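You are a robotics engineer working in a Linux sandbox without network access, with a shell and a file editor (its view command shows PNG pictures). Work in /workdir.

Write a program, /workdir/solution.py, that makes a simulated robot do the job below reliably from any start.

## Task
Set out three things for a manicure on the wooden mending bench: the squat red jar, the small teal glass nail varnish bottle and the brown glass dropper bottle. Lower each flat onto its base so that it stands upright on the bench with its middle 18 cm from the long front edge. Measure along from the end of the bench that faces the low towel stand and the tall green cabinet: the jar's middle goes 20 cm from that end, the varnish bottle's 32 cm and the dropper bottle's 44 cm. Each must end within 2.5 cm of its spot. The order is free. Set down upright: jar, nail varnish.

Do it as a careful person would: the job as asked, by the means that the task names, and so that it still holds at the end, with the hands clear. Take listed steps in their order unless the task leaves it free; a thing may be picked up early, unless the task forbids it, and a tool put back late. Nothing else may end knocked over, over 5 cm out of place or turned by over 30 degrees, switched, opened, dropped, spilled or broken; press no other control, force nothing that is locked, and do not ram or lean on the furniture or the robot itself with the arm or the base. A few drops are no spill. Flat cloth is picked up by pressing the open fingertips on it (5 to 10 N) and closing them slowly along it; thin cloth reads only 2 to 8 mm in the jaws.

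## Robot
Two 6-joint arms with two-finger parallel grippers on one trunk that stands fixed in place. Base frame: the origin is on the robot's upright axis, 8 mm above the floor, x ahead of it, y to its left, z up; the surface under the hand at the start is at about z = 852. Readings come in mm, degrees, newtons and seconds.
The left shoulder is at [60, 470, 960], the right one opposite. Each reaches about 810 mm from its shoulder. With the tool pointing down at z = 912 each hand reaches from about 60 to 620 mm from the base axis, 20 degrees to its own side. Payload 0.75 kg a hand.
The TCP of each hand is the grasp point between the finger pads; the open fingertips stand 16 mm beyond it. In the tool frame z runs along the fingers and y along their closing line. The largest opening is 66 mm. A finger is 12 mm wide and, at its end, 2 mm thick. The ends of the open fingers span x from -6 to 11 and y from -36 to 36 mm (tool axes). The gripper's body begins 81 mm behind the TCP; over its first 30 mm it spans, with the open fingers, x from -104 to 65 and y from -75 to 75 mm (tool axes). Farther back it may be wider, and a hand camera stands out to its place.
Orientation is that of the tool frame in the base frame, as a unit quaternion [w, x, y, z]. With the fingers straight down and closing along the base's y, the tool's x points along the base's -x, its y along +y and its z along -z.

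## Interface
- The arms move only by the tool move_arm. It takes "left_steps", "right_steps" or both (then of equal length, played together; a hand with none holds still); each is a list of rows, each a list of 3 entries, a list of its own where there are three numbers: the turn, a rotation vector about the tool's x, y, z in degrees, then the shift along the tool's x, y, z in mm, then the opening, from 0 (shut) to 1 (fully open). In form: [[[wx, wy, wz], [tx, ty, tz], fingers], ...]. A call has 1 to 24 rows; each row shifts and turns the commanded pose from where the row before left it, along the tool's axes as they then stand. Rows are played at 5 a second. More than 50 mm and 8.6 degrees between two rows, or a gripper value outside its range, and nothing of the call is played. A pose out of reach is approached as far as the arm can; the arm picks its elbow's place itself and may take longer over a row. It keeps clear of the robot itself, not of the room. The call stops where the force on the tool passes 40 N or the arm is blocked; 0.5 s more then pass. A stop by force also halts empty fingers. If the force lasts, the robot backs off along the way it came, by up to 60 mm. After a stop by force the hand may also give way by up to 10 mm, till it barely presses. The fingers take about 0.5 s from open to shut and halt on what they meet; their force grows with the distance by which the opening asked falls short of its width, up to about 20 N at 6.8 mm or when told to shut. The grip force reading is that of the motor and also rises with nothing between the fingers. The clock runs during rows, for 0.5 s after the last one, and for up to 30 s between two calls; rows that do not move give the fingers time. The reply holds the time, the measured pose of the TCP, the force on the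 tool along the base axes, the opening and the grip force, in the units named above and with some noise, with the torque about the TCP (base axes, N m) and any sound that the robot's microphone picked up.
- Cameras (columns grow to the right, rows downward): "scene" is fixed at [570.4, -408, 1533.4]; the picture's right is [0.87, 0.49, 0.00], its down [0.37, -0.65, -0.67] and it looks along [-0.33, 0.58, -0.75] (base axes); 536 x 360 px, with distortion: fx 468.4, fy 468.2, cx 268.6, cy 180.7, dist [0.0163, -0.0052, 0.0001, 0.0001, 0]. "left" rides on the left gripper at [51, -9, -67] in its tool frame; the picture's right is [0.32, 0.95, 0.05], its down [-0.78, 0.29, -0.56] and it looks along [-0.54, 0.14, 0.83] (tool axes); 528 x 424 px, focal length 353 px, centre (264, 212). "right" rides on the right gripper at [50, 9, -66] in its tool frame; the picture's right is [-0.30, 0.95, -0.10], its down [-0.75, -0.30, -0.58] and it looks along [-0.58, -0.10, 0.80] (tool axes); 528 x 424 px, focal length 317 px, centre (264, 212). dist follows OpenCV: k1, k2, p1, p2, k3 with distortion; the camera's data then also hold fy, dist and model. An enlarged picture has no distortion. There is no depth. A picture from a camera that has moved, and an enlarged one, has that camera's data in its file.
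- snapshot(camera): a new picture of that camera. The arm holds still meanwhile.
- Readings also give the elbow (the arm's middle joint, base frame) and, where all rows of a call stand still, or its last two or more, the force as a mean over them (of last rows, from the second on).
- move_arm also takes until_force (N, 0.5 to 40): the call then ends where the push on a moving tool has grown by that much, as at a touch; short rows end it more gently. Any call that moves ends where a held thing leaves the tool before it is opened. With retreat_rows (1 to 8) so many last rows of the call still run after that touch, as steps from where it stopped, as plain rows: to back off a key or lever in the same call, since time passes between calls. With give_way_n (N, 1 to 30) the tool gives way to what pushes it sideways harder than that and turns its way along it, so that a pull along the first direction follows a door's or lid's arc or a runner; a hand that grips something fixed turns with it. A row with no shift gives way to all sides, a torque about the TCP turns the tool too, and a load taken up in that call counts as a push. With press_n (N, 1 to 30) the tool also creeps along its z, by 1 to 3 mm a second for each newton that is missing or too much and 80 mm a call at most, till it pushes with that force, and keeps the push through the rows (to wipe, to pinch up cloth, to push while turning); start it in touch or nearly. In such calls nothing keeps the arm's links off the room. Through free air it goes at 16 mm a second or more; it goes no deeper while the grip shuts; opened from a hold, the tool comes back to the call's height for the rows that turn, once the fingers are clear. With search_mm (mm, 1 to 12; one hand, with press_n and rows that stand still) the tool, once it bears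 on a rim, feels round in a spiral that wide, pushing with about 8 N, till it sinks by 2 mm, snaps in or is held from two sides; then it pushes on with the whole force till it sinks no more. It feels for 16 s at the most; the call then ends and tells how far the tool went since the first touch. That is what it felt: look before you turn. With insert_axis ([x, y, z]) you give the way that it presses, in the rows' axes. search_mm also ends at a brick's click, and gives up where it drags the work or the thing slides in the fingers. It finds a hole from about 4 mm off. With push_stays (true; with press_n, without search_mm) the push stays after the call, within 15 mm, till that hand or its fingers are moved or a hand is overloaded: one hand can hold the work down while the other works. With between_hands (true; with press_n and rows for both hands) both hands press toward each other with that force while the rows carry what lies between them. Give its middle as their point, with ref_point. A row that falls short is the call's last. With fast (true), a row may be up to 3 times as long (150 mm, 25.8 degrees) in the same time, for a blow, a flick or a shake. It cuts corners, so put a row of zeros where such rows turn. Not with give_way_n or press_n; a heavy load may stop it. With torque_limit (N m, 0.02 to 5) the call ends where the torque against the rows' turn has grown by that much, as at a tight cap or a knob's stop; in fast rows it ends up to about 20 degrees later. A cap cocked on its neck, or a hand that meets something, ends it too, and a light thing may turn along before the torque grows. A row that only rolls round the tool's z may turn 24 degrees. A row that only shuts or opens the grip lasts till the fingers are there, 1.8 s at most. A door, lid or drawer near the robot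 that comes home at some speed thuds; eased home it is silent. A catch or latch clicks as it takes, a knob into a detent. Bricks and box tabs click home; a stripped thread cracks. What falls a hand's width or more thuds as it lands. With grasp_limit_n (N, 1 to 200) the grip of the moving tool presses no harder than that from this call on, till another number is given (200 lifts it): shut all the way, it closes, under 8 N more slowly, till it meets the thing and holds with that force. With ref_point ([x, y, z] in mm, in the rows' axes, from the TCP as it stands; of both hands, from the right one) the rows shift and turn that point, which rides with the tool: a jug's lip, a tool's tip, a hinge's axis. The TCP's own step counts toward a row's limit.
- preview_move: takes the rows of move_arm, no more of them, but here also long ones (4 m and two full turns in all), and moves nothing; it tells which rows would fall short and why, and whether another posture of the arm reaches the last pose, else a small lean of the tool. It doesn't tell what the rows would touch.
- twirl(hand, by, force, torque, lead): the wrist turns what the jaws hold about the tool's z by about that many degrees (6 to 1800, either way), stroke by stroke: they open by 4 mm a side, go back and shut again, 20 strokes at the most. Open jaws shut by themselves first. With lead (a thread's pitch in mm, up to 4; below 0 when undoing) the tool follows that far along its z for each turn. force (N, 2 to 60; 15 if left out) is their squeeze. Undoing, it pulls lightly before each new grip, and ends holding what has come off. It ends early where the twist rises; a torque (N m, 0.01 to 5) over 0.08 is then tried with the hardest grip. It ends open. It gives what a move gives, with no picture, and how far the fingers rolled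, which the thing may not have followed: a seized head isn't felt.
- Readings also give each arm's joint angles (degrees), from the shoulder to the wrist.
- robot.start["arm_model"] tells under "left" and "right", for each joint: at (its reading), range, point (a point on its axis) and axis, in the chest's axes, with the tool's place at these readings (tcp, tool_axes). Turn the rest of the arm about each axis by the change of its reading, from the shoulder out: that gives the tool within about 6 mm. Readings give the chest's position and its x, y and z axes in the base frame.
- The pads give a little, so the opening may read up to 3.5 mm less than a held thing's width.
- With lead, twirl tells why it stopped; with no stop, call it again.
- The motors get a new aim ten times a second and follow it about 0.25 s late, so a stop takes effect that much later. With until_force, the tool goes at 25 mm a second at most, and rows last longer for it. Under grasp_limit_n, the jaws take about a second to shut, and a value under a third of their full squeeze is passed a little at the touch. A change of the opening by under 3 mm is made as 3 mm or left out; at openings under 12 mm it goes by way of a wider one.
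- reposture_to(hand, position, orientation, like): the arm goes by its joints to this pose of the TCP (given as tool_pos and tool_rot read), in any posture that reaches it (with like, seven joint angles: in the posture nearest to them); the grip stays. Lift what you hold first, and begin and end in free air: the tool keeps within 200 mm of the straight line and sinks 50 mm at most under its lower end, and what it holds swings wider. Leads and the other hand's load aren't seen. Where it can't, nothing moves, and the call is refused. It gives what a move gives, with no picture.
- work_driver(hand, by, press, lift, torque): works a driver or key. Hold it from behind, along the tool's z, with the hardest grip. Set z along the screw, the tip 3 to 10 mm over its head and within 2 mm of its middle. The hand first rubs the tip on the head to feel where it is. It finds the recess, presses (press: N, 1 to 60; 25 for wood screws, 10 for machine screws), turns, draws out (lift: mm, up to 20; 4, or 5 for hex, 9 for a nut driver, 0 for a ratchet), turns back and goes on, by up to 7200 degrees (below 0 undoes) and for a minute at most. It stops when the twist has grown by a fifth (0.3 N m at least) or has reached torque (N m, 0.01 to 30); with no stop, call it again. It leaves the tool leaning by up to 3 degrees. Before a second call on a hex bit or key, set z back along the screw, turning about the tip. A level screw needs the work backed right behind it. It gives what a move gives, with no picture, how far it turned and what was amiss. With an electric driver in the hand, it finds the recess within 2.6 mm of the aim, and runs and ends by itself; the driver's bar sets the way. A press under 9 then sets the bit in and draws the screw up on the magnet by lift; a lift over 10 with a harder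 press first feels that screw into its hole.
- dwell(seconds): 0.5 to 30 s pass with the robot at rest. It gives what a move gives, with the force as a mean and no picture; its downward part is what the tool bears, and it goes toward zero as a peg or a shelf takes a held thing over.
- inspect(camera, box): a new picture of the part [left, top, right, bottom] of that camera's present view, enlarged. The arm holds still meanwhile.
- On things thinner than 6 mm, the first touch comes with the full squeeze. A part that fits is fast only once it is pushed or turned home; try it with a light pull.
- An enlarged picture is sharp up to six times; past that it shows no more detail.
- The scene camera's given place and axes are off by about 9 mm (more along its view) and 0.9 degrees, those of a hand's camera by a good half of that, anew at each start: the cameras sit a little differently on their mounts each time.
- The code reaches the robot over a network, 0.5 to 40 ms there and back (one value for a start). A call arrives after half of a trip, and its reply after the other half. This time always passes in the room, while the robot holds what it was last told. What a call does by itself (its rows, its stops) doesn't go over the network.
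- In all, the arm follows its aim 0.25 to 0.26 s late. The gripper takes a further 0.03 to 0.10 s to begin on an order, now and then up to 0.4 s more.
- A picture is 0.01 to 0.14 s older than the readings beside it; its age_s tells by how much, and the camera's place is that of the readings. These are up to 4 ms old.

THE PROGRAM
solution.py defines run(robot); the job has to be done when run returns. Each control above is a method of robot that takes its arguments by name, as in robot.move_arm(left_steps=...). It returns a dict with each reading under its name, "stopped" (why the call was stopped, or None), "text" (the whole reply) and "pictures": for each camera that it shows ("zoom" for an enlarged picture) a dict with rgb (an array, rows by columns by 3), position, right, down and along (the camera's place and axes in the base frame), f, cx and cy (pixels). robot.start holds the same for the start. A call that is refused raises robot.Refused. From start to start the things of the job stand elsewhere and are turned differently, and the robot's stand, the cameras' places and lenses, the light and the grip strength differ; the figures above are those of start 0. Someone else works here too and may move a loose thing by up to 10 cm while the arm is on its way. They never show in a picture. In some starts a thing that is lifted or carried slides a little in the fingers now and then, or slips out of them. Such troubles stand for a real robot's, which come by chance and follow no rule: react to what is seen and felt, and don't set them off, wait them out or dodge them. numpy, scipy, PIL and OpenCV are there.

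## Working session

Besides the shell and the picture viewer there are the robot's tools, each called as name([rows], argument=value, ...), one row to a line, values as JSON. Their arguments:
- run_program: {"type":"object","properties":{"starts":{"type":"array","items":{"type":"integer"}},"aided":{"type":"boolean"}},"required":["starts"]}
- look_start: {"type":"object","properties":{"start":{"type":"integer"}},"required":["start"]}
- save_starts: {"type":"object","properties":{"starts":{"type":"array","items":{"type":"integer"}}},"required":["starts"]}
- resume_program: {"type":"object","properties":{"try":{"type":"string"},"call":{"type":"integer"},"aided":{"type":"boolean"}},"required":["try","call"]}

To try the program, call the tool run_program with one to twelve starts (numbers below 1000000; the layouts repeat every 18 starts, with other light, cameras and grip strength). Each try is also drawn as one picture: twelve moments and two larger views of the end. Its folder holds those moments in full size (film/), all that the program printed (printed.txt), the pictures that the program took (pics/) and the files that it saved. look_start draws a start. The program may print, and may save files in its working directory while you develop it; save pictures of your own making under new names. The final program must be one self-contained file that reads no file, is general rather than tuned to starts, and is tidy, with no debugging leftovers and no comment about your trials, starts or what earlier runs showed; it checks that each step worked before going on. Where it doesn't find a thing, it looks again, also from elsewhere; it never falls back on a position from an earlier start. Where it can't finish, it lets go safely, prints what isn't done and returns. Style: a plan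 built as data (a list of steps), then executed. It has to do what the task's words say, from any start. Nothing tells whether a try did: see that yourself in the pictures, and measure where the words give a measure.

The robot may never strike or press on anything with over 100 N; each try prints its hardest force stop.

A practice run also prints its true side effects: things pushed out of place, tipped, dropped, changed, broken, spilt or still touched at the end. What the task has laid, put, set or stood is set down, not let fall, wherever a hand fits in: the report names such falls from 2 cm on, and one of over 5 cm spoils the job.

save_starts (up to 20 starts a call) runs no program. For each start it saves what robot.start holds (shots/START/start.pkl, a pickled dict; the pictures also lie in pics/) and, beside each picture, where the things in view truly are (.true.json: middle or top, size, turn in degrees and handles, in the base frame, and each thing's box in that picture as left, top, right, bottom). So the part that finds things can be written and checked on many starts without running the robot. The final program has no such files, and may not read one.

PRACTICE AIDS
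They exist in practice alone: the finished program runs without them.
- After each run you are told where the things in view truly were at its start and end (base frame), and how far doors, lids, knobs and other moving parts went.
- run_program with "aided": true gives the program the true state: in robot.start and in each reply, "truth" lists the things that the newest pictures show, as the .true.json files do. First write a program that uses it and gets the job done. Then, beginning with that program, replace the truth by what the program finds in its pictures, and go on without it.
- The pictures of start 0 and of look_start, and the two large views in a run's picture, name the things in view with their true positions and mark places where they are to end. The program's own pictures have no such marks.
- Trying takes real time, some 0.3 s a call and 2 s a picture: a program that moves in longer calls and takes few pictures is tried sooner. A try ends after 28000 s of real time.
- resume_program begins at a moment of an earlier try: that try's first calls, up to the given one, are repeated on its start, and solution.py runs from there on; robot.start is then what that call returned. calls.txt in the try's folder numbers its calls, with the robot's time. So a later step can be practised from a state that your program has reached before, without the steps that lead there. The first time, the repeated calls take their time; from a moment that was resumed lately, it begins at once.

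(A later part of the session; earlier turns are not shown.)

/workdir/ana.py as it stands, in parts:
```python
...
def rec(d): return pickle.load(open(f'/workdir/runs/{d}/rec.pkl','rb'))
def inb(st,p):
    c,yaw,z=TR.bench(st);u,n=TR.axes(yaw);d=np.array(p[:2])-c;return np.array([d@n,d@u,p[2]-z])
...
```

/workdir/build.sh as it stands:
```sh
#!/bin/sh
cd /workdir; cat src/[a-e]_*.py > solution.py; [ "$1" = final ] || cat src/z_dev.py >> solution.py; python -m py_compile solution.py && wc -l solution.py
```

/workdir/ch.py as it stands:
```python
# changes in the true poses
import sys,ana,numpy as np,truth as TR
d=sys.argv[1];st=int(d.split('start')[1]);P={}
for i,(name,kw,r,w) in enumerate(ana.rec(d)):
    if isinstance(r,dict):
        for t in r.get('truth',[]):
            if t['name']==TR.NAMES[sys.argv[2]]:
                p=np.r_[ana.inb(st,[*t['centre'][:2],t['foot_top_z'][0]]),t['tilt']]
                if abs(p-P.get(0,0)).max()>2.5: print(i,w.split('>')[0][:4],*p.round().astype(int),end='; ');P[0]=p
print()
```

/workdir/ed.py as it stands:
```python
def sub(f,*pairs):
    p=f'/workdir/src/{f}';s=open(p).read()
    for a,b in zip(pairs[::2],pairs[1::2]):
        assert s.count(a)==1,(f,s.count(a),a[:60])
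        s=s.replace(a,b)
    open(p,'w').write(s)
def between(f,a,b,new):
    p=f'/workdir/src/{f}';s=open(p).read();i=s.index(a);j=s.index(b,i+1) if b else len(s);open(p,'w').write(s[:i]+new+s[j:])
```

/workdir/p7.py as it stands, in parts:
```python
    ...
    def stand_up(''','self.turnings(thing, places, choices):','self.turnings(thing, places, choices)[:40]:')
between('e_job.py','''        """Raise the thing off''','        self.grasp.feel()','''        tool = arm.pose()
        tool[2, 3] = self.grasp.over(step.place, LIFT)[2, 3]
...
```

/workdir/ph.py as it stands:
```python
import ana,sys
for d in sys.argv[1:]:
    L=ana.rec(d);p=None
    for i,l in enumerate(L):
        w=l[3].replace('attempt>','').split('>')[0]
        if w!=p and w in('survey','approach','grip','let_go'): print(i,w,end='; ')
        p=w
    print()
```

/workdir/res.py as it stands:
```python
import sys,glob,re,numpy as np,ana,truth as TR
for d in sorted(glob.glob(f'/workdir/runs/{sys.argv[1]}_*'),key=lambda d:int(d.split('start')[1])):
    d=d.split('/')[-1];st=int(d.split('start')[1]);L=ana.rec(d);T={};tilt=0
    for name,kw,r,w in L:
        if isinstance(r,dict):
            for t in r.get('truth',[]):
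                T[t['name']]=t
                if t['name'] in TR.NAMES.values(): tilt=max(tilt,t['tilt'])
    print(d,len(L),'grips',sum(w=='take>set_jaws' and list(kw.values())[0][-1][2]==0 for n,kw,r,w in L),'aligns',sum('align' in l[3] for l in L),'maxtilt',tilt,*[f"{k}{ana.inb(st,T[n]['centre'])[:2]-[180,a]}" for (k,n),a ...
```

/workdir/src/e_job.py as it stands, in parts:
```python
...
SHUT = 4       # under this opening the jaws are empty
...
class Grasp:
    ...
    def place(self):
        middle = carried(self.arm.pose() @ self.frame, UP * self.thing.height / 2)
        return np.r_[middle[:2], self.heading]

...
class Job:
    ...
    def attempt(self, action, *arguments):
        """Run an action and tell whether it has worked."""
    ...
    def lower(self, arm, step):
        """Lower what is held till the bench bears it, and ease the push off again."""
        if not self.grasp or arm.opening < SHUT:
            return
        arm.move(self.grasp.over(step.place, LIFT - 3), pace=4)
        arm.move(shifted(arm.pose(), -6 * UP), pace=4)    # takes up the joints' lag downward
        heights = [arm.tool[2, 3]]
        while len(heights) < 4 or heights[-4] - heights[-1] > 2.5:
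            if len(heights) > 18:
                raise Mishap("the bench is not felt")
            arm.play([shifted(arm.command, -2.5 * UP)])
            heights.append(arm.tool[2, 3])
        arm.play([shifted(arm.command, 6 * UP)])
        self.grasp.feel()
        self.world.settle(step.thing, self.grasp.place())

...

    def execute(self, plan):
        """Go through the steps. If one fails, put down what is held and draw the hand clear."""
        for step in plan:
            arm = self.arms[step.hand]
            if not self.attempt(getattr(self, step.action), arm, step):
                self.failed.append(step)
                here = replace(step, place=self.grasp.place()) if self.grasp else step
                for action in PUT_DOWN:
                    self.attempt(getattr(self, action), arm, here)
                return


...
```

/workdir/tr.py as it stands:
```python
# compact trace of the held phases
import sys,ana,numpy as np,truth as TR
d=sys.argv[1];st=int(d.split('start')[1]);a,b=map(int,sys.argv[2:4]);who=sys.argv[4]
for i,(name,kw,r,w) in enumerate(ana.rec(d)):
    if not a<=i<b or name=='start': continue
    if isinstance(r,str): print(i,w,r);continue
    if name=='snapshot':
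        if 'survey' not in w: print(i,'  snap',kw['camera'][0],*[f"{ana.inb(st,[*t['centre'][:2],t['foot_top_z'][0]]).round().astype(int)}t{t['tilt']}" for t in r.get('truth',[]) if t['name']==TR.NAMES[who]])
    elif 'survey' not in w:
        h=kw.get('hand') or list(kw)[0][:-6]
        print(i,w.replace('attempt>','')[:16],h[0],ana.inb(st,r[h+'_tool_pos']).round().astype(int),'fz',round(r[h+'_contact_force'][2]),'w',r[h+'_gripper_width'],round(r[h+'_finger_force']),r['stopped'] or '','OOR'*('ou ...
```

run_program(starts=[43,44,46,49], aided=true)

```text
start 43: the program ran to its end; ended at 465 s after 363 calls; force stops 0; side effects: none; picture: runs/021_start43/film.png
truly, at the start (base frame, mm): face scrub jar middle [290.0, 134.0, 891.0], turned -158.0 degrees; mending bench top [515.0, 758.0, 861.0], turned -89.0 degrees; nail varnish middle [454.0, 83.0, 900.0], turned 119.0 degrees; dropper bottle middle [294.0, -89.0, 907.0], turned -7.0 degrees; battery middle [565.0, -122.0, 868.0], turned -79.0 degrees; battery middle [566.0, -197.0, 868.0], turned -74.0 degrees; bangle middle [554.0, 8.0, 867.0], turned -179.0 degrees; battery middle [605.0, -121.0, 868.0], turned -89.0 degrees; battery middle [606.0, -196.0, 868.0], turned -84.0 degrees; folded glasses middle [582.0, 138.0, 882.0], turned -84.0 degrees; lint roller middle [600.0, 298.0, 887.0], turned -169.0 degrees; top right bench drawer middle [462.0, -143.0, 709.0], slid to 0.0 (shut 0.0, open 408.0); battery test button middle [689.0, -281.0, 884.0], slid to -0.0 (shut 0.0, open 3.0)
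truly, at the end (base frame, mm): face scrub jar middle [405.0, -195.0, 891.0], turned -134.0 degrees; mending bench top [515.0, 758.0, 861.0], turned -89.0 degrees; nail varnish middle [407.0, -76.0, 900.0], turned 120.0 degrees; dropper bottle middle [405.0, 47.0, 907.0], turned -12.0 degrees; thread spool middle [517.0, 548.0, 886.0], turned -179.0 degrees; sewing tape measure middle [546.0, 424.0, 869.0], turned -119.0 degrees; thread spool middle [517.0, 588.0, 886.0], turned -179.0 degrees; lint roller middle [600.0, 298.0, 887.0], turned -169.0 degrees; empty bobbin middle [577.0, 553.0, 867.0], turned -179.0 degrees; empty bobbin middle [577.0, 588.0, 867.0], turned -179.0 degrees; battery middle [566.0, -197.0, 868.0], turned -74.0 degrees; battery middle [606.0, -196.0, 868.0], turned -84.0 degrees; size tab middle [546.0, 698.0, 862.0], turned -99.0 degrees; battery test button middle [689.0, -281.0, 884.0], slid to -0.0 (shut 0.0, open 3.0)
truly, parts that move: top right bench drawer slides from 0 (shut) to 408 (open) mm: 0 at the start, 0 to 0 on the way, 0 at the end; battery test button slides from 0 (shut) to 3 (open) mm: -0 at the start, -0 to -0 on the way, -0 at the end; label print button slides from 0 (shut) to 3 (open) mm: -0 at the start, -0 to -0 on the way, -0 at the end; ultrasonic cleaner button slides from 0 (shut) to 3 (open) mm: -0 at the start, -0 to -0 on the way, -0 at the end; battery charger front contact spring slides from 0 (shut) to 4 (open) mm: -0 at the start, -0 to -0 on the way, -0 at the end; battery tester front contact spring slides from 0 (shut) to 4 (open) mm: -0 at the start, -0 to -0 on the way, -0 at the end
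approach: the nail varnish is not where it was
carry: injected dropper bottle 29
carry: injected jar 0
calls 364 cpu 107

start 44: the program ran to its end; ended at 604 s after 464 calls; force stops 0; side effects: none; picture: runs/021_start44/film.png
truly, at the start (base frame, mm): face scrub jar middle [362.0, 14.0, 883.0], turned 13.0 degrees; mending bench top [499.0, 824.0, 853.0], turned -89.0 degrees; nail varnish middle [463.0, 174.0, 892.0], turned 50.0 degrees; dropper bottle middle [278.0, -160.0, 899.0], turned 107.0 degrees; folded glasses middle [574.0, 206.0, 874.0], turned -84.0 degrees; bangle middle [547.0, 75.0, 859.0], turned -179.0 degrees; battery middle [562.0, -129.0, 860.0], turned -74.0 degrees; battery middle [560.0, -54.0, 860.0], turned -79.0 degrees; lint roller middle [590.0, 366.0, 879.0], turned -169.0 degrees; battery middle [602.0, -128.0, 860.0], turned -84.0 degrees; battery middle [600.0, -53.0, 860.0], turned -89.0 degrees; ultrasonic cleaner button middle [713.0, 129.0, 883.0], slid to -0.0 (shut 0.0, open 3.0)
truly, at the end (base frame, mm): face scrub jar middle [405.0, -126.0, 883.0], turned 14.0 degrees; mending bench top [499.0, 824.0, 853.0], turned -89.0 degrees; nail varnish middle [400.0, -10.0, 892.0], turned 50.0 degrees; dropper bottle middle [399.0, 113.0, 899.0], turned -19.0 degrees; lint roller middle [590.0, 366.0, 879.0], turned -169.0 degrees; sewing tape measure middle [534.0, 491.0, 861.0], turned -119.0 degrees; thread spool middle [504.0, 614.0, 878.0], turned -179.0 degrees; thread spool middle [503.0, 654.0, 878.0], turned -179.0 degrees; empty bobbin middle [564.0, 621.0, 859.0], turned -179.0 degrees; folded glasses middle [574.0, 206.0, 874.0], turned -84.0 degrees; empty bobbin middle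 [563.0, 656.0, 859.0], turned -179.0 degrees
truly, parts that move: ultrasonic cleaner button slides from 0 (shut) to 3 (open) mm: -0 at the start, -0 to -0 on the way, -0 at the end; battery test button slides from 0 (shut) to 3 (open) mm: -0 at the start, -0 to -0 on the way, -0 at the end; top right bench drawer slides from 0 (shut) to 408 (open) mm: 0 at the start, 0 to 0 on the way, 0 at the end; battery charger front contact spring slides from 0 (shut) to 4 (open) mm: -0 at the start, -0 to -0 on the way, -0 at the end; second right bench drawer slides from 0 (shut) to 408 (open) mm: 0 at the start, 0 to 0 on the way, 0 at the end; battery tester front contact spring slides from 0 (shut) to 4 (open) mm: -0 at the start, -0 to -0 on the way, -0 at the end
approach: the jar is not where it was
let_go: the jar is not where it was
carry: injected jar 50
let_go: out of the right arm's reach
carry: injected dropper bottle 30
let_go: the dropper bottle is not where it was
calls 465 cpu 164

start 46: the program ran to its end; ended at 403 s after 318 calls; force stops 0; side effects: none; picture: runs/021_start46/film.png
truly, at the start (base frame, mm): face scrub jar middle [289.0, 114.0, 890.0], turned -44.0 degrees; nail varnish middle [409.0, 223.0, 892.0], turned -179.0 degrees; dropper bottle middle [369.0, -48.0, 903.0], turned 25.0 degrees; folded glasses middle [590.0, 187.0, 878.0], turned -84.0 degrees; battery middle [576.0, -73.0, 864.0], turned -79.0 degrees; lint roller middle [606.0, 347.0, 883.0], turned -169.0 degrees; battery middle [577.0, -148.0, 864.0], turned -74.0 degrees; bangle middle [599.0, 36.0, 863.0], turned -139.0 degrees; battery middle [616.0, -72.0, 864.0], turned -89.0 degrees; battery middle [617.0, -147.0, 864.0], turned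 -84.0 degrees; sewing tape measure middle [550.0, 472.0, 865.0], turned -119.0 degrees
truly, at the end (base frame, mm): face scrub jar middle [418.0, -145.0, 890.0], turned -41.0 degrees; nail varnish middle [418.0, -27.0, 892.0], turned -179.0 degrees; dropper bottle middle [412.0, 97.0, 903.0], turned 46.0 degrees; sewing tape measure middle [550.0, 472.0, 865.0], turned -119.0 degrees; lint roller middle [606.0, 347.0, 883.0], turned -169.0 degrees; folded glasses middle [590.0, 187.0, 878.0], turned -84.0 degrees
truly, parts that move: battery test button slides from 0 (shut) to 3 (open) mm: -0 at the start, -0 to -0 on the way, -0 at the end; ultrasonic cleaner button slides from 0 (shut) to 3 (open) mm: -0 at the start, -0 to -0 on the way, -0 at the end; top right bench drawer slides from 0 (shut) to 408 (open) mm: 0 at the start, 0 to 0 on the way, 0 at the end; battery tester front contact spring slides from 0 (shut) to 4 (open) mm: -0 at the start, -0 to -0 on the way, -0 at the end; second right bench drawer slides from 0 (shut) to 408 (open) mm: 0 at the start, 0 to 0 on the way, 0 at the end
carry: injected dropper bottle 17
lower: the dropper bottle is not in the jaws
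carry: injected jar 54
calls 319 cpu 94

start 49: the program ran to its end; ended at 515 s after 410 calls; force stops 0; side effects: none; picture: runs/021_start49/film.png
truly, at the start (base frame, mm): face scrub jar middle [317.0, 145.0, 882.0], turned 105.0 degrees; nail varnish middle [545.0, 213.0, 889.0], turned 178.0 degrees; dropper bottle middle [313.0, -32.0, 896.0], turned -8.0 degrees; folded glasses middle [625.0, 151.0, 871.0], turned -91.0 degrees; bangle middle [581.0, 25.0, 856.0], turned 174.0 degrees; battery middle [568.0, -180.0, 857.0], turned -81.0 degrees; battery middle [577.0, -105.0, 857.0], turned -86.0 degrees; lint roller middle [663.0, 308.0, 876.0], turned -176.0 degrees; battery middle [608.0, -184.0, 857.0], turned -91.0 degrees; battery middle [616.0, -110.0, 857.0], turned -96.0 degrees
truly, at the end (base frame, mm): face scrub jar middle [409.0, -160.0, 882.0], turned 106.0 degrees; mending bench top [634.0, 774.0, 850.0], turned -96.0 degrees; nail varnish middle [423.0, -35.0, 889.0], turned 178.0 degrees; dropper bottle middle [439.0, 81.0, 896.0], turned -7.0 degrees; thread spool middle [611.0, 565.0, 875.0], turned 174.0 degrees; sewing tape measure middle [624.0, 439.0, 858.0], turned -126.0 degrees; lint roller middle [663.0, 308.0, 876.0], turned -176.0 degrees; thread spool middle [615.0, 605.0, 875.0], turned 174.0 degrees; battery middle [568.0, -180.0, 857.0], turned -81.0 degrees; battery test button middle [680.0, -278.0, 874.0], slid to -0.0 (shut 0.0, open 3.0)
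truly, parts that move: battery test button slides from 0 (shut) to 3 (open) mm: -0 at the start, -0 to -0 on the way, -0 at the end; ultrasonic cleaner button slides from 0 (shut) to 3 (open) mm: -0 at the start, -0 to -0 on the way, -0 at the end; second right bench drawer slides from 0 (shut) to 408 (open) mm: 0 at the start, 0 to 0 on the way, 0 at the end; label print button slides from 0 (shut) to 3 (open) mm: -0 at the start, -0 to -0 on the way, -0 at the end; label text dial turns from 0 (shut) to 180 (open) degrees: 0 at the start, 0 to 0 on the way, 0 at the end; label printer switch turns from -10 (shut) to 10 (open) degrees: -10 at the start, -10 to -10 on the way, -10 at the end; battery tester front contact spring slides from 0 (shut) to 4 (open) mm: -0 at the start, -0 to -0 on the way, -0 at the end
carry: injected dropper bottle 28
carry: injected jar 52
approach: the jar is not where it was
calls 411 cpu 113
```

```bash
cd /workdir && python res.py 021; python ph.py 021_start44; python ch.py 021_start44 dropper; python tr.py 021_start44 60 140 jar | grep -B3 -A8 OOR | cut -c1-70
```

```text
021_start43 364 grips 0 aligns 3 maxtilt 21 jar[-0.9 -1.1] varnish[ 2.5 -2.2] dropper[2.  0.9]
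021_start44 465 grips 0 aligns 5 maxtilt 91 jar[3.2 1.8] varnish[ 1.  -2.1] dropper[3.  0.8]
021_start46 319 grips 0 aligns 4 maxtilt 26 jar[0.8 2.4] varnish[3.4 0.4] dropper[0.2 4.5]
021_start49 411 grips 0 aligns 3 maxtilt 26 jar[-0.4 -3. ] varnish[-0.4  2.8] dropper[ 2.7 -0.2]
1 survey; 20 approach; 31 let_go; 39 survey; 58 approach; 76 grip; 99 let_go; 109 approach; 127 grip; 140 let_go; 146 survey; 165 approach; 182 grip; 205 let_go; 216 approach; 234 grip; 247 let_go; 259 survey; 278 approach; 294 grip; 310 let_go; 322 approach; 342 grip; 367 let_go; 380 survey; 399 approach; 416 grip; 435 let_go; 446 survey; 
0  55 171 0 0; 236 lift 55 171 10 1; 239 carr 87 208 -6 33; 243 lowe 90 204 -4 31; 247 let_ 88 240 0 90; 296 lift 90 241 14 90; 300 carr 87 213 14 90; 301 carr 82 185 16 90; 303 lowe 85 182 10 90; 304 lowe 85 181 2 90; 306 lowe 85 181 -2 90; 309 lowe 87 184 -2 91; 344 lift 89 182 20 90; 345 lift 87 182 44 90; 349 carr 87 198 42 81; 350 carr 85 218 30 70; 352 carr 85 233 28 59; 353 carr 82 249 26 48; 355 carr 82 265 24 36; 356 carr 80 280 18 25; 358 carr 77 295 20 13; 359 carr 78 311 24 1; 361 lowe 80 316 4 1; 362 lowe 80 317 0 1; 418 lift 80 317 12 0; 422 carr 106 347 14 0; 423 carr 131 379 16 0; 425 carr 157 409 16 0; 426 carr 182 440 16 1; 428 lowe 182 441 14 0; 429 lowe 183 441 4 1; 430 lowe 182 442 2 1; 
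```

```bash
cd /workdir && python ana.py 021_start44 132 147 | cut -c1-230; python - <<'E'
import ana,glob
for f in sorted(glob.glob('runs/0[12][901]_*')):
    d=f[5:]
    if d[:3] in('019','020','021'):
        for i,(n,kw,r,w) in enumerate(ana.rec(d)):
            if isinstance(r,dict) and 'out of reach' in r.get('text',''): print(d,i,w,[l for l in r['text'].split('\n') if 'reach' in l])
E
```

```text
132 carry>glide r [110.5 337.1  64.1] q [ 59.5  32.3  71.1   3.4  63.4 -20.4] fz -1.2 w 51.0 
133 carry>set_jaws r [111.5 336.1  63.9] q [ 59.4  32.3  71.3   3.1  63.3 -20.5] fz -0.1 w 50.0 
134 lower>move>glide r [113.8 337.5  63. ] q [ 59.4  32.8  70.5   2.7  63.5 -19.9] fz 1.5 w 50.0 
135 lower>move>glide r [114.9 339.2  63.1] q [ 59.4  32.7  70.9   2.8  62.5 -19.9] fz 18.3 w 50.0 
136 lower r [115.  339.4  63.2] q [ 59.4  32.6  71.1   2.8  62.1 -19.9] fz 19.5 w 50.0 
137 lower r [115.1 339.6  63.2] q [ 59.4  32.4  71.4   2.8  61.6 -19.9] fz 21.8 w 50.0 
138 lower r [115.1 339.8  63. ] q [ 59.4  32.3  71.7   2.9  61.2 -19.9] fz 22.9 w 50.0 
139 lower r [115.2 339.8  63.1] q [ 59.4  32.2  71.7   2.9  61.2 -19.9] fz 15.3 w 50.0 
140 let_go>set_jaws r [115.5 339.6  63.1] q [ 59.4  32.2  71.7   2.8  61.2 -19.9] fz 2.4 w 54.1  right hand out of reach, approached as far as the arm can: row 1 (row 1: the arm can't tak
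141 rest>move>glide r [118.7 262.8  99.7] q [ 54.4  18.7  86.4   2.7  60.8 -18.2] fz -1.5 w 66.0 
142 rest>move>glide r [120.3 191.4 140.4] q [ 48.6   8.4  92.7   2.5  67.7 -16.7] fz 1.7 w 66.0 
143 rest>move>glide r [122.9 118.  182.3] q [ 40.7  -0.2  95.4   2.6  76.5 -17.6] fz -8.5 w 66.0 
144 rest>swing r [147.7 -88.7 311.8] q [  9.4  -2.3  72.3   0.1 112.4 -82.4] fz -8.8 w 66.0 
145 rest>set_jaws r [147.6 -89.3 312.7] q [  9.3  -2.3  72.1   0.1 112.5 -82.7] fz -9.0 w 66.0 
146 survey>swing l [166.2 757.  314.6] q [  7.6  -2.9  72.4  -0.2 112.8 -82.4] fz -9.1 w 66.0 
021_start44 140 let_go>set_jaws ["right hand out of reach, approached as far as the arm can: row 1 (row 1: the arm can't take that pose from this posture; short by 0.0 mm and 3.0 degrees)"]
```

```bash
cd /workdir && python - <<'E'
from ed import sub,between
between('e_job.py','    def execute(self, plan):','\n\ndef run','''    def give_up(self, arm, step):
        """Put down what is held, right where it is, and draw the hand clear."""
        if self.grasp:
            self.attempt(self.lower, arm, replace(step, place=self.grasp.place()))
        for action in (self.let_go, self.rest):
            if not self.attempt(action, arm, step):
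                self.attempt(action, arm, step)

    def execute(self, plan):
        """Go through the steps, as far as they work."""
        for step in plan:
            arm = self.arms[step.hand]
            if not self.attempt(getattr(self, step.action), arm, step):
                self.failed.append(step)
                self.give_up(arm, step)
                return
''')
sub('e_job.py','''        if not self.grasp or arm.opening < SHUT:
            return
''','','''        if self.grasp:
            self.attempt(self.lower''','''        if self.grasp and arm.opening > SHUT:
            self.attempt(self.lower''')
E
./build.sh final; awk 'length>100' solution.py; grep -n -i 'pickle\|truth\|open(\|debug\|trial' solution.py; tail -62 solution.py
```

```text
1396 solution.py
        """Lower what is held till the bench bears it, and ease the push off again."""
        arm.move(self.grasp.over(step.place, LIFT - 3), pace=4)
        arm.move(shifted(arm.pose(), -6 * UP), pace=4)    # takes up the joints' lag downward
        heights = [arm.tool[2, 3]]
        while len(heights) < 4 or heights[-4] - heights[-1] > 2.5:
            if len(heights) > 18:
                raise Mishap("the bench is not felt")
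            arm.play([shifted(arm.command, -2.5 * UP)])
            heights.append(arm.tool[2, 3])
        arm.play([shifted(arm.command, 6 * UP)])
        self.grasp.feel()
        self.world.settle(step.thing, self.grasp.place())

    def let_go(self, arm, step):
        """Open the jaws, draw back along the fingers and see that the thing has stayed."""
        self.grasp = None
        if arm.opening > SHUT:    # else the thing may stand beside them, and opening would tip it
            arm.set_jaws(step.thing.opening)
        arm.move(hovering(arm.pose()), stroke=30)
        self.check(arm.look())

    def rest(self, arm, _step):
        """Take the hand away from the things."""
        position, heading, lean = READY[arm.hand]
        way = difference(arm.pose(), self.world.base() @ pose(position, tool_axes(heading, lean)))
        arm.move(nudged(arm.pose(), way / 2), stroke=110, pace=25)
        arm.swing(*REST[arm.hand])
        arm.set_jaws(FULL_OPENING)

    def give_up(self, arm, step):
        """Put down what is held, right where it is, and draw the hand clear."""
        if self.grasp and arm.opening > SHUT:
            self.attempt(self.lower, arm, replace(step, place=self.grasp.place()))
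        for action in (self.let_go, self.rest):
            if not self.attempt(action, arm, step):
                self.attempt(action, arm, step)

    def execute(self, plan):
        """Go through the steps, as far as they work."""
        for step in plan:
            arm = self.arms[step.hand]
            if not self.attempt(getattr(self, step.action), arm, step):
                self.failed.append(step)
                self.give_up(arm, step)
                return


def run(robot):
    """Look, plan and do, till a last look shows everything on its spot."""
    job = Job(robot)
    job.survey()
    for _ in range(ROUNDS):
        plan = Planner(job.world, job.arms, job.failed).plan()
        if not plan:
            break
        job.execute(plan)
        job.survey()
    for thing in THINGS:
        if thing not in job.world.places:
            print(f"Not done: the {thing.name} is not found standing on the bench.")
        elif not in_place(thing, job.world.place(thing)):
            print(f"Not done: the {thing.name} does not stand on its spot.")
```

run_program(starts=[1008,1009,1010,1011,1012,1013,1014,1015,1016])

```text
start 1008: the program ran to its end; ended at 311 s after 245 calls; force stops 0; side effects: none; picture: runs/022_start1008/film.png
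truly, at the start (base frame, mm): face scrub jar middle [432.0, 153.0, 885.0], turned 11.0 degrees; nail varnish middle [498.0, 129.0, 889.0], turned -76.0 degrees; dropper bottle middle [360.0, -167.0, 897.0], turned 121.0 degrees; folded glasses middle [593.0, 217.0, 872.0], turned -80.0 degrees; bangle middle [592.0, 51.0, 857.0], turned 148.0 degrees; lint roller middle [598.0, 378.0, 877.0], turned -165.0 degrees; battery middle [596.0, -44.0, 858.0], turned -75.0 degrees; battery middle [602.0, -119.0, 858.0], turned -70.0 degrees; battery middle [635.0, -41.0, 858.0], turned -85.0 degrees; battery middle [642.0, -115.0, 858.0], turned -80.0 degrees; ultrasonic cleaner button middle [736.0, 149.0, 881.0], slid to -0.0 (shut 0.0, open 3.0); sewing tape measure middle [535.0, 498.0, 859.0], turned -115.0 degrees
truly, at the end (base frame, mm): face scrub jar middle [442.0, -126.0, 885.0], turned 14.0 degrees; nail varnish middle [435.0, -9.0, 889.0], turned -76.0 degrees; dropper bottle middle [425.0, 115.0, 897.0], turned 122.0 degrees; lint roller middle [598.0, 378.0, 877.0], turned -165.0 degrees; sewing tape measure middle [535.0, 498.0, 859.0], turned -115.0 degrees; folded glasses middle [593.0, 217.0, 872.0], turned -80.0 degrees
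truly, parts that move: ultrasonic cleaner button slides from 0 (shut) to 3 (open) mm: -0 at the start, -0 to -0 on the way, -0 at the end; battery test button slides from 0 (shut) to 3 (open) mm: -0 at the start, -0 to -0 on the way, -0 at the end; top right bench drawer slides from 0 (shut) to 408 (open) mm: 0 at the start, 0 to 0 on the way, 0 at the end; second right bench drawer slides from 0 (shut) to 408 (open) mm: 0 at the start, 0 to 0 on the way, 0 at the end; battery tester front contact spring slides from 0 (shut) to 4 (open) mm: -0 at the start, -0 to -0 on the way, -0 at the end; battery charger front contact spring slides from 0 (shut) to 4 (open) mm: -0 at the start, -0 to -0 on the way, -0 at the end; battery charger middle contact spring slides from 0 (shut) to 4 (open) mm: -0 at the start, -0 to -0 on the way, -0 at the end
approach: the jar is not where it was
let_go: the jar is not where it was

start 1009: the program ran to its end; ended at 216 s after 187 calls; force stops 0; side effects: none; picture: runs/022_start1009/film.png
truly, at the start (base frame, mm): face scrub jar middle [351.0, -91.0, 899.0], turned -176.0 degrees; mending bench top [552.0, 754.0, 868.0], turned -92.0 degrees; nail varnish middle [357.0, 247.0, 903.0], turned -60.0 degrees; dropper bottle middle [268.0, -113.0, 914.0], turned 160.0 degrees; battery middle [562.0, -202.0, 874.0], turned -77.0 degrees; battery middle [565.0, -127.0, 874.0], turned -82.0 degrees; battery middle [602.0, -203.0, 874.0], turned -87.0 degrees; battery middle [605.0, -128.0, 874.0], turned -92.0 degrees; bangle middle [559.0, 3.0, 874.0], turned 178.0 degrees; folded glasses middle [593.0, 132.0, 889.0], turned -87.0 degrees; top right bench drawer middle [461.0, -144.0, 715.0], slid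 to 0.0 (shut 0.0, open 408.0); lint roller middle [618.0, 291.0, 894.0], turned -172.0 degrees; battery test button middle [682.0, -291.0, 891.0], slid to -0.0 (shut 0.0, open 3.0)
truly, at the end (base frame, mm): face scrub jar middle [403.0, -194.0, 899.0], turned -176.0 degrees; mending bench top [552.0, 754.0, 868.0], turned -92.0 degrees; nail varnish middle [404.0, -75.0, 903.0], turned -60.0 degrees; dropper bottle middle [411.0, 47.0, 914.0], turned 160.0 degrees; thread spool middle [545.0, 544.0, 893.0], turned 178.0 degrees; sewing tape measure middle [569.0, 419.0, 875.0], turned -122.0 degrees; thread spool middle [547.0, 584.0, 893.0], turned 178.0 degrees; lint roller middle [618.0, 291.0, 894.0], turned -172.0 degrees; empty bobbin middle [606.0, 547.0, 874.0], turned 178.0 degrees; empty bobbin middle [607.0, 582.0, 874.0], turned 178.0 degrees; battery middle [562.0, -202.0, 874.0], turned -77.0 degrees; battery middle [602.0, -203.0, 874.0], turned -87.0 degrees; battery test button middle [682.0, -291.0, 891.0], slid to -0.0 (shut 0.0, open 3.0)
truly, parts that move: top right bench drawer slides from 0 (shut) to 408 (open) mm: 0 at the start, 0 to 0 on the way, 0 at the end; battery test button slides from 0 (shut) to 3 (open) mm: -0 at the start, -0 to -0 on the way, -0 at the end; second right bench drawer slides from 0 (shut) to 408 (open) mm: 0 at the start, 0 to 0 on the way, 0 at the end; ultrasonic cleaner button slides from 0 (shut) to 3 (open) mm: -0 at the start, -0 to -0 on the way, -0 at the end; battery charger front contact spring slides from 0 (shut) to 4 (open) mm: -0 at the start, -0 to -0 on the way, -0 at the end

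start 1010: the program ran to its end; ended at 365 s after 291 calls; force stops 0; side effects: none; picture: runs/022_start1010/film.png
truly, at the start (base frame, mm): face scrub jar middle [410.0, 60.0, 895.0], turned -165.0 degrees; nail varnish middle [336.0, 298.0, 899.0], turned 125.0 degrees; dropper bottle middle [302.0, -25.0, 909.0], turned -106.0 degrees; folded glasses middle [554.0, 146.0, 884.0], turned -85.0 degrees; bangle middle [525.0, 16.0, 869.0], turned -180.0 degrees; battery middle [536.0, -114.0, 870.0], turned -80.0 degrees; battery middle [537.0, -189.0, 870.0], turned -75.0 degrees; lint roller middle [572.0, 306.0, 889.0], turned -170.0 degrees; battery middle [576.0, -114.0, 870.0], turned -90.0 degrees; battery middle [577.0, -189.0, 870.0], turned -85.0 degrees
truly, at the end (base frame, mm): face scrub jar middle [377.0, -187.0, 895.0], turned -162.0 degrees; nail varnish middle [381.0, -64.0, 899.0], turned 125.0 degrees; dropper bottle middle [376.0, 58.0, 909.0], turned -106.0 degrees; sewing tape measure middle [519.0, 431.0, 871.0], turned -120.0 degrees; lint roller middle [572.0, 306.0, 889.0], turned -170.0 degrees; battery middle [537.0, -189.0, 870.0], turned -75.0 degrees; battery test button middle [659.0, -273.0, 887.0], slid to -0.0 (shut 0.0, open 3.0); battery middle [577.0, -189.0, 870.0], turned -85.0 degrees; folded glasses middle [554.0, 146.0, 884.0], turned -85.0 degrees
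truly, parts that move: battery test button slides from 0 (shut) to 3 (open) mm: -0 at the start, -0 to -0 on the way, -0 at the end; ultrasonic cleaner button slides from 0 (shut) to 3 (open) mm: -0 at the start, -0 to -0 on the way, -0 at the end; battery tester front contact spring slides from 0 (shut) to 4 (open) mm: -0 at the start, -0 to -0 on the way, -0 at the end; battery charger front contact spring slides from 0 (shut) to 4 (open) mm: -0 at the start, -0 to -0 on the way, -0 at the end; sewing machine handwheel turns from 0 (shut) to 360 (open) degrees: 0 at the start, 0 to 0 on the way, 0 at the end; sewing machine run switch turns from -10 (shut) to 10 (open) degrees: -10 at the start, -10 to -10 on the way, -10 at the end; label print button slides from 0 (shut) to 3 (open) mm: -0 at the start, -0 to -0 on the way, -0 at the end; battery charger middle contact spring slides from 0 (shut) to 4 (open) mm: -0 at the start, -0 to -0 on the way, -0 at the end
approach: the jar is not where it was
let_go: the jar is not where it was

start 1011: the program ran to its end; ended at 351 s after 289 calls; force stops 0; side effects: none; picture: runs/022_start1011/film.png
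truly, at the start (base frame, mm): face scrub jar middle [394.0, 137.0, 885.0], turned 13.0 degrees; mending bench top [502.0, 835.0, 853.0], turned -88.0 degrees; nail varnish middle [387.0, 221.0, 888.0], turned -2.0 degrees; dropper bottle middle [399.0, 54.0, 899.0], turned -7.0 degrees; folded glasses middle [581.0, 218.0, 874.0], turned -83.0 degrees; lint roller middle [596.0, 378.0, 879.0], turned -168.0 degrees; battery middle [569.0, -43.0, 860.0], turned -78.0 degrees; battery middle [571.0, -118.0, 860.0], turned -73.0 degrees; bangle middle [617.0, 61.0, 859.0], turned 140.0 degrees; battery middle [609.0, -42.0, 860.0], turned -88.0 degrees; sewing tape measure middle [540.0, 502.0, 861.0], turned -118.0 degrees; battery middle [611.0, -117.0, 860.0], turned -83.0 degrees; ultrasonic cleaner button middle [720.0, 142.0, 883.0], slid to -0.0 (shut 0.0, open 3.0)
truly, at the end (base frame, mm): face scrub jar middle [413.0, -117.0, 885.0], turned 13.0 degrees; mending bench top [502.0, 835.0, 853.0], turned -88.0 degrees; nail varnish middle [407.0, 6.0, 888.0], turned 0.0 degrees; dropper bottle middle [404.0, 125.0, 899.0], turned -7.0 degrees; lint roller middle [596.0, 378.0, 879.0], turned -168.0 degrees; sewing tape measure middle [540.0, 502.0, 861.0], turned -118.0 degrees; thread spool middle [508.0, 626.0, 878.0], turned -178.0 degrees; thread spool middle [507.0, 666.0, 878.0], turned -178.0 degrees; folded glasses middle [581.0, 218.0, 874.0], turned -83.0 degrees; empty bobbin middle [568.0, 632.0, 859.0], turned -178.0 degrees; empty bobbin middle [567.0, 667.0, 859.0], turned -178.0 degrees
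truly, parts that move: ultrasonic cleaner button slides from 0 (shut) to 3 (open) mm: -0 at the start, -0 to -0 on the way, -0 at the end; battery test button slides from 0 (shut) to 3 (open) mm: -0 at the start, -0 to -0 on the way, -0 at the end; top right bench drawer slides from 0 (shut) to 408 (open) mm: 0 at the start, 0 to 0 on the way, 0 at the end; second right bench drawer slides from 0 (shut) to 408 (open) mm: 0 at the start, 0 to 0 on the way, 0 at the end; battery tester front contact spring slides from 0 (shut) to 4 (open) mm: -0 at the start, -0 to -0 on the way, -0 at the end
carry: the jar has slid in the jaws

start 1012: the program ran to its end; ended at 283 s after 232 calls; force stops 0; side effects: none; picture: runs/022_start1012/film.png
truly, at the start (base frame, mm): face scrub jar middle [353.0, -61.0, 890.0], turned 33.0 degrees; nail varnish middle [436.0, 76.0, 893.0], turned -136.0 degrees; dropper bottle middle [395.0, -263.0, 904.0], turned 14.0 degrees; bangle middle [550.0, 7.0, 864.0], turned -180.0 degrees; battery middle [561.0, -198.0, 865.0], turned -75.0 degrees; battery middle [560.0, -123.0, 865.0], turned -80.0 degrees; folded glasses middle [579.0, 138.0, 879.0], turned -85.0 degrees; battery middle [601.0, -197.0, 865.0], turned -85.0 degrees; battery middle [600.0, -122.0, 865.0], turned -90.0 degrees; lint roller middle [599.0, 298.0, 884.0], turned -170.0 degrees; battery test button middle [683.0, -282.0, 881.0], slid to -0.0 (shut 0.0, open 3.0)
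truly, at the end (base frame, mm): face scrub jar middle [401.0, -193.0, 890.0], turned 34.0 degrees; nail varnish middle [399.0, -71.0, 893.0], turned -136.0 degrees; dropper bottle middle [400.0, 49.0, 904.0], turned 18.0 degrees; sewing tape measure middle [546.0, 423.0, 866.0], turned -120.0 degrees; lint roller middle [599.0, 298.0, 884.0], turned -170.0 degrees; empty bobbin middle [578.0, 553.0, 864.0], turned -180.0 degrees; battery middle [561.0, -198.0, 865.0], turned -75.0 degrees; battery middle [601.0, -197.0, 865.0], turned -85.0 degrees; battery test button middle [683.0, -282.0, 881.0], slid to -0.0 (shut 0.0, open 3.0)
truly, parts that move: battery test button slides from 0 (shut) to 3 (open) mm: -0 at the start, -0 to -0 on the way, -0 at the end; battery tester front contact spring slides from 0 (shut) to 4 (open) mm: -0 at the start, -0 to -0 on the way, -0 at the end; top right bench drawer slides from 0 (shut) to 408 (open) mm: 0 at the start, 0 to 0 on the way, 0 at the end; battery charger front contact spring slides from 0 (shut) to 4 (open) mm: -0 at the start, -0 to -0 on the way, -0 at the end; ultrasonic cleaner button slides from 0 (shut) to 3 (open) mm: -0 at the start, -0 to -0 on the way, -0 at the end; battery charger middle contact spring slides from 0 (shut) to 4 (open) mm: -0 at the start, -0 to -0 on the way, -0 at the end; second right bench drawer slides from 0 (shut) to 408 (open) mm: 0 at the start, 0 to 0 on the way, 0 at the end

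start 1013: the program ran to its end; ended at 284 s after 242 calls; force stops 0; side effects: none; picture: runs/022_start1013/film.png
truly, at the start (base frame, mm): face scrub jar middle [479.0, 40.0, 885.0], turned -58.0 degrees; mending bench top [579.0, 698.0, 853.0], turned -83.0 degrees; nail varnish middle [538.0, 242.0, 891.0], turned -138.0 degrees; dropper bottle middle [466.0, -237.0, 899.0], turned 180.0 degrees; coat button middle [608.0, 701.0, 855.0], turned -173.0 degrees; size tab middle [615.0, 641.0, 854.0], turned -93.0 degrees; thread spool middle [598.0, 529.0, 878.0], turned -173.0 degrees; coat button middle [658.0, 707.0, 855.0], turned -173.0 degrees; cocktail napkin middle [618.0, 861.0, 854.0], its own corners [[522.0, 947.0, 854.0], [531.0, 770.0, 854.0], [708.0, 777.0, 854.0], [700.0, 954.0, 854.0]], 100% lying open; battery middle [718.0, -172.0, 860.0], turned -73.0 degrees; battery middle [727.0, -247.0, 860.0], turned -68.0 degrees; stitch count dial middle [758.0, 698.0, 891.0], turned to 0.0 degrees (shut 0.0, open 90.0)
truly, at the end (base frame, mm): face scrub jar middle [566.0, -260.0, 885.0], turned -58.0 degrees; mending bench top [579.0, 698.0, 853.0], turned -83.0 degrees; nail varnish middle [555.0, -138.0, 891.0], turned -138.0 degrees; dropper bottle middle [539.0, -17.0, 899.0], turned 180.0 degrees; thread spool middle [602.0, 489.0, 878.0], turned -173.0 degrees; thread spool middle [598.0, 529.0, 878.0], turned -173.0 degrees; sewing tape measure middle [644.0, 369.0, 861.0], turned -113.0 degrees; empty bobbin middle [661.0, 501.0, 859.0], turned -173.0 degrees; empty bobbin middle [658.0, 536.0, 859.0], turned -173.0 degrees
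truly, parts that move: stitch count dial turns from 0 (shut) to 90 (open) degrees: 0 at the start, 0 to 0 on the way, 0 at the end; top right bench drawer slides from 0 (shut) to 408 (open) mm: 0 at the start, 0 to 0 on the way, 0 at the end; ultrasonic cleaner button slides from 0 (shut) to 3 (open) mm: -0 at the start, -0 to -0 on the way, -0 at the end; battery test button slides from 0 (shut) to 3 (open) mm: -0 at the start, -0 to -0 on the way, -0 at the end; second right bench drawer slides from 0 (shut) to 408 (open) mm: 0 at the start, 0 to 0 on the way, 0 at the end; label print button slides from 0 (shut) to 3 (open) mm: -0 at the start, -0 to -0 on the way, -0 at the end; label text dial turns from 0 (shut) to 180 (open) degrees: 0 at the start, 0 to 0 on the way, 0 at the end; sewing machine power switch turns from -10 (shut) to 10 (open) degrees: -10 at the start, -10 to -10 on the way, -10 at the end

start 1014: the program ran to its end; ended at 330 s after 283 calls; force stops 0; side effects: none; picture: runs/022_start1014/film.png
truly, at the start (base frame, mm): face scrub jar middle [479.0, 33.0, 892.0], turned 136.0 degrees; mending bench top [618.0, 694.0, 861.0], turned -95.0 degrees; nail varnish middle [384.0, 154.0, 895.0], turned -89.0 degrees; dropper bottle middle [406.0, -166.0, 907.0], turned 167.0 degrees; thread spool middle [603.0, 524.0, 886.0], turned 175.0 degrees; battery middle [583.0, -187.0, 868.0], turned -85.0 degrees; battery middle [576.0, -261.0, 868.0], turned -80.0 degrees; size tab middle [643.0, 631.0, 862.0], turned -105.0 degrees; coat button middle [648.0, 691.0, 863.0], turned 175.0 degrees; thread spool middle [600.0, 484.0, 886.0], turned 175.0 degrees; bangle middle [606.0, -88.0, 867.0], turned -143.0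 degrees; battery middle [623.0, -190.0, 868.0], turned -95.0 degrees; battery middle [616.0, -265.0, 868.0], turned -90.0 degrees; coat button middle [698.0, 687.0, 863.0], turned 175.0 degrees; empty bobbin middle [663.0, 519.0, 867.0], turned 175.0 degrees; empty bobbin middle [660.0, 484.0, 867.0], turned 175.0 degrees
truly, at the end (base frame, mm): face scrub jar middle [425.0, -234.0, 892.0], turned 135.0 degrees; mending bench top [618.0, 694.0, 861.0], turned -95.0 degrees; nail varnish middle [431.0, -122.0, 895.0], turned -89.0 degrees; dropper bottle middle [442.0, 2.0, 907.0], turned 167.0 degrees; thread spool middle [600.0, 484.0, 886.0], turned 175.0 degrees; thread spool middle [603.0, 524.0, 886.0], turned 175.0 degrees; sewing tape measure middle [617.0, 358.0, 869.0], turned -125.0 degrees; battery middle [576.0, -261.0, 868.0], turned -80.0 degrees; battery middle [616.0, -265.0, 868.0], turned -90.0 degrees; empty bobbin middle [660.0, 484.0, 867.0], turned 175.0 degrees; lint roller middle [658.0, 228.0, 887.0], turned -175.0 degrees; empty bobbin middle [663.0, 519.0, 867.0], turned 175.0 degrees; battery test button middle [691.0, -356.0, 885.0], slid to -0.0 (shut 0.0, open 3.0); battery middle [583.0, -187.0, 868.0], turned -85.0 degrees
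truly, parts that move: battery test button slides from 0 (shut) to 3 (open) mm: -0 at the start, -0 to -0 on the way, -0 at the end; top right bench drawer slides from 0 (shut) to 408 (open) mm: 0 at the start, 0 to 0 on the way, 0 at the end; ultrasonic cleaner button slides from 0 (shut) to 3 (open) mm: -0 at the start, -0 to -0 on the way, -0 at the end; second right bench drawer slides from 0 (shut) to 408 (open) mm: 0 at the start, 0 to 0 on the way, 0 at the end

start 1015: the program ran to its end; ended at 229 s after 200 calls; force stops 0; side effects: none; picture: runs/022_start1015/film.png
truly, at the start (base frame, mm): face scrub jar middle [290.0, 134.0, 891.0], turned -158.0 degrees; nail varnish middle [454.0, 83.0, 900.0], turned 119.0 degrees; dropper bottle middle [294.0, -89.0, 907.0], turned -7.0 degrees; battery middle [566.0, -197.0, 868.0], turned -74.0 degrees; battery middle [565.0, -122.0, 868.0], turned -79.0 degrees; battery middle [606.0, -196.0, 868.0], turned -84.0 degrees; battery middle [605.0, -121.0, 868.0], turned -89.0 degrees; folded glasses middle [582.0, 138.0, 882.0], turned -84.0 degrees; bangle middle [554.0, 8.0, 867.0], turned -179.0 degrees; lint roller middle [600.0, 298.0, 887.0], turned -169.0 degrees; battery test button middle [689.0, -281.0, 884.0], slid to -0.0 (shut 0.0, open 3.0)
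truly, at the end (base frame, mm): face scrub jar middle [407.0, -191.0, 891.0], turned -158.0 degrees; nail varnish middle [403.0, -74.0, 900.0], turned 119.0 degrees; dropper bottle middle [404.0, 52.0, 907.0], turned -7.0 degrees; sewing tape measure middle [546.0, 424.0, 869.0], turned -119.0 degrees; lint roller middle [600.0, 298.0, 887.0], turned -169.0 degrees; battery middle [566.0, -197.0, 868.0], turned -74.0 degrees; battery middle [606.0, -196.0, 868.0], turned -84.0 degrees; battery test button middle [689.0, -281.0, 884.0], slid to -0.0 (shut 0.0, open 3.0)
truly, parts that move: battery test button slides from 0 (shut) to 3 (open) mm: -0 at the start, -0 to -0 on the way, -0 at the end; battery tester front contact spring slides from 0 (shut) to 4 (open) mm: -0 at the start, -0 to -0 on the way, -0 at the end; ultrasonic cleaner button slides from 0 (shut) to 3 (open) mm: -0 at the start, -0 to -0 on the way, -0 at the end; top right bench drawer slides from 0 (shut) to 408 (open) mm: 0 at the start, 0 to 0 on the way, 0 at the end; battery charger front contact spring slides from 0 (shut) to 4 (open) mm: -0 at the start, -0 to -0 on the way, -0 at the end; battery charger middle contact spring slides from 0 (shut) to 4 (open) mm: -0 at the start, -0 to -0 on the way, -0 at the end; second right bench drawer slides from 0 (shut) to 408 (open) mm: 0 at the start, 0 to 0 on the way, 0 at the end

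start 1016: the program ran to its end; ended at 222 s after 191 calls; force stops 0; side effects: none; picture: runs/022_start1016/film.png
truly, at the start (base frame, mm): face scrub jar middle [362.0, 14.0, 883.0], turned 13.0 degrees; nail varnish middle [463.0, 174.0, 892.0], turned 50.0 degrees; dropper bottle middle [278.0, -160.0, 899.0], turned 107.0 degrees; folded glasses middle [574.0, 206.0, 874.0], turned -84.0 degrees; bangle middle [547.0, 75.0, 859.0], turned -179.0 degrees; battery middle [562.0, -129.0, 860.0], turned -74.0 degrees; battery middle [560.0, -54.0, 860.0], turned -79.0 degrees; lint roller middle [590.0, 366.0, 879.0], turned -169.0 degrees; battery middle [602.0, -128.0, 860.0], turned -84.0 degrees; battery middle [600.0, -53.0, 860.0], turned -89.0 degrees
truly, at the end (base frame, mm): face scrub jar middle [405.0, -127.0, 883.0], turned 13.0 degrees; nail varnish middle [397.0, -10.0, 892.0], turned 51.0 degrees; dropper bottle middle [396.0, 113.0, 899.0], turned 107.0 degrees; lint roller middle [590.0, 366.0, 879.0], turned -169.0 degrees; sewing tape measure middle [534.0, 491.0, 861.0], turned -119.0 degrees; thread spool middle [504.0, 614.0, 878.0], turned -179.0 degrees; empty bobbin middle [564.0, 621.0, 859.0], turned -179.0 degrees; folded glasses middle [574.0, 206.0, 874.0], turned -84.0 degrees
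truly, parts that move: ultrasonic cleaner button slides from 0 (shut) to 3 (open) mm: -0 at the start, -0 to -0 on the way, -0 at the end; battery test button slides from 0 (shut) to 3 (open) mm: -0 at the start, -0 to -0 on the way, -0 at the end; battery tester front contact spring slides from 0 (shut) to 4 (open) mm: -0 at the start, -0 to -0 on the way, -0 at the end; top right bench drawer slides from 0 (shut) to 408 (open) mm: 0 at the start, 0 to 0 on the way, 0 at the end; battery charger front contact spring slides from 0 (shut) to 4 (open) mm: -0 at the start, -0 to -0 on the way, -0 at the end; label print button slides from 0 (shut) to 3 (open) mm: -0 at the start, -0 to -0 on the way, -0 at the end; label printer switch turns from -10 (shut) to 10 (open) degrees: -10 at the start, -10 to -10 on the way, -10 at the end; battery charger middle contact spring slides from 0 (shut) to 4 (open) mm: -0 at the start, -0 to -0 on the way, -0 at the end
```

```bash
cd /workdir && cp solution.py final_v1.py; cat > ends.py <<'E'
import ana,numpy as np,sys
for l in open('ends.txt'):
    st,*v=map(float,l.split());st=int(st)
    if st<int(sys.argv[1]): continue
    e=[ana.inb(st,[*p,0])[:2]-[180,a] for p,a in zip(np.reshape(v,(3,2)),(200,320,440))];print(st,np.linalg.norm(e,axis=1))
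E
cat > ends.txt <<'E'
1008 442 -126 435 -9 425 115
1009 403 -194 404 -75 411 47
1010 377 -187 381 -64 376 58
1011 413 -117 407 6 404 125
1012 401 -193 399 -71 400 49
1013 566 -260 555 -138 539 -17
1014 425 -234 431 -122 442 2
1015 407 -191 403 -74 404 52
1016 405 -127 397 -10 396 113
E
python ends.py 0; python -c "
import cv2;i=cv2.imread('runs/022_start1014/film.png');cv2.imwrite('pics/a.png',i[600:])"
```

```text
1008 [1.9 3.3 5.4]
1009 [2. 4. 1.]
1010 [1.3 5.6 4. ]
1011 [2.1 3.9 2.9]
1012 [0.4 2.4 2.1]
1013 [0.6 3.1 3.9]
1014 [11.7  3.6  7.1]
1015 [3.1 1.5 6. ]
1016 [3.3 2.9 0.9]
```

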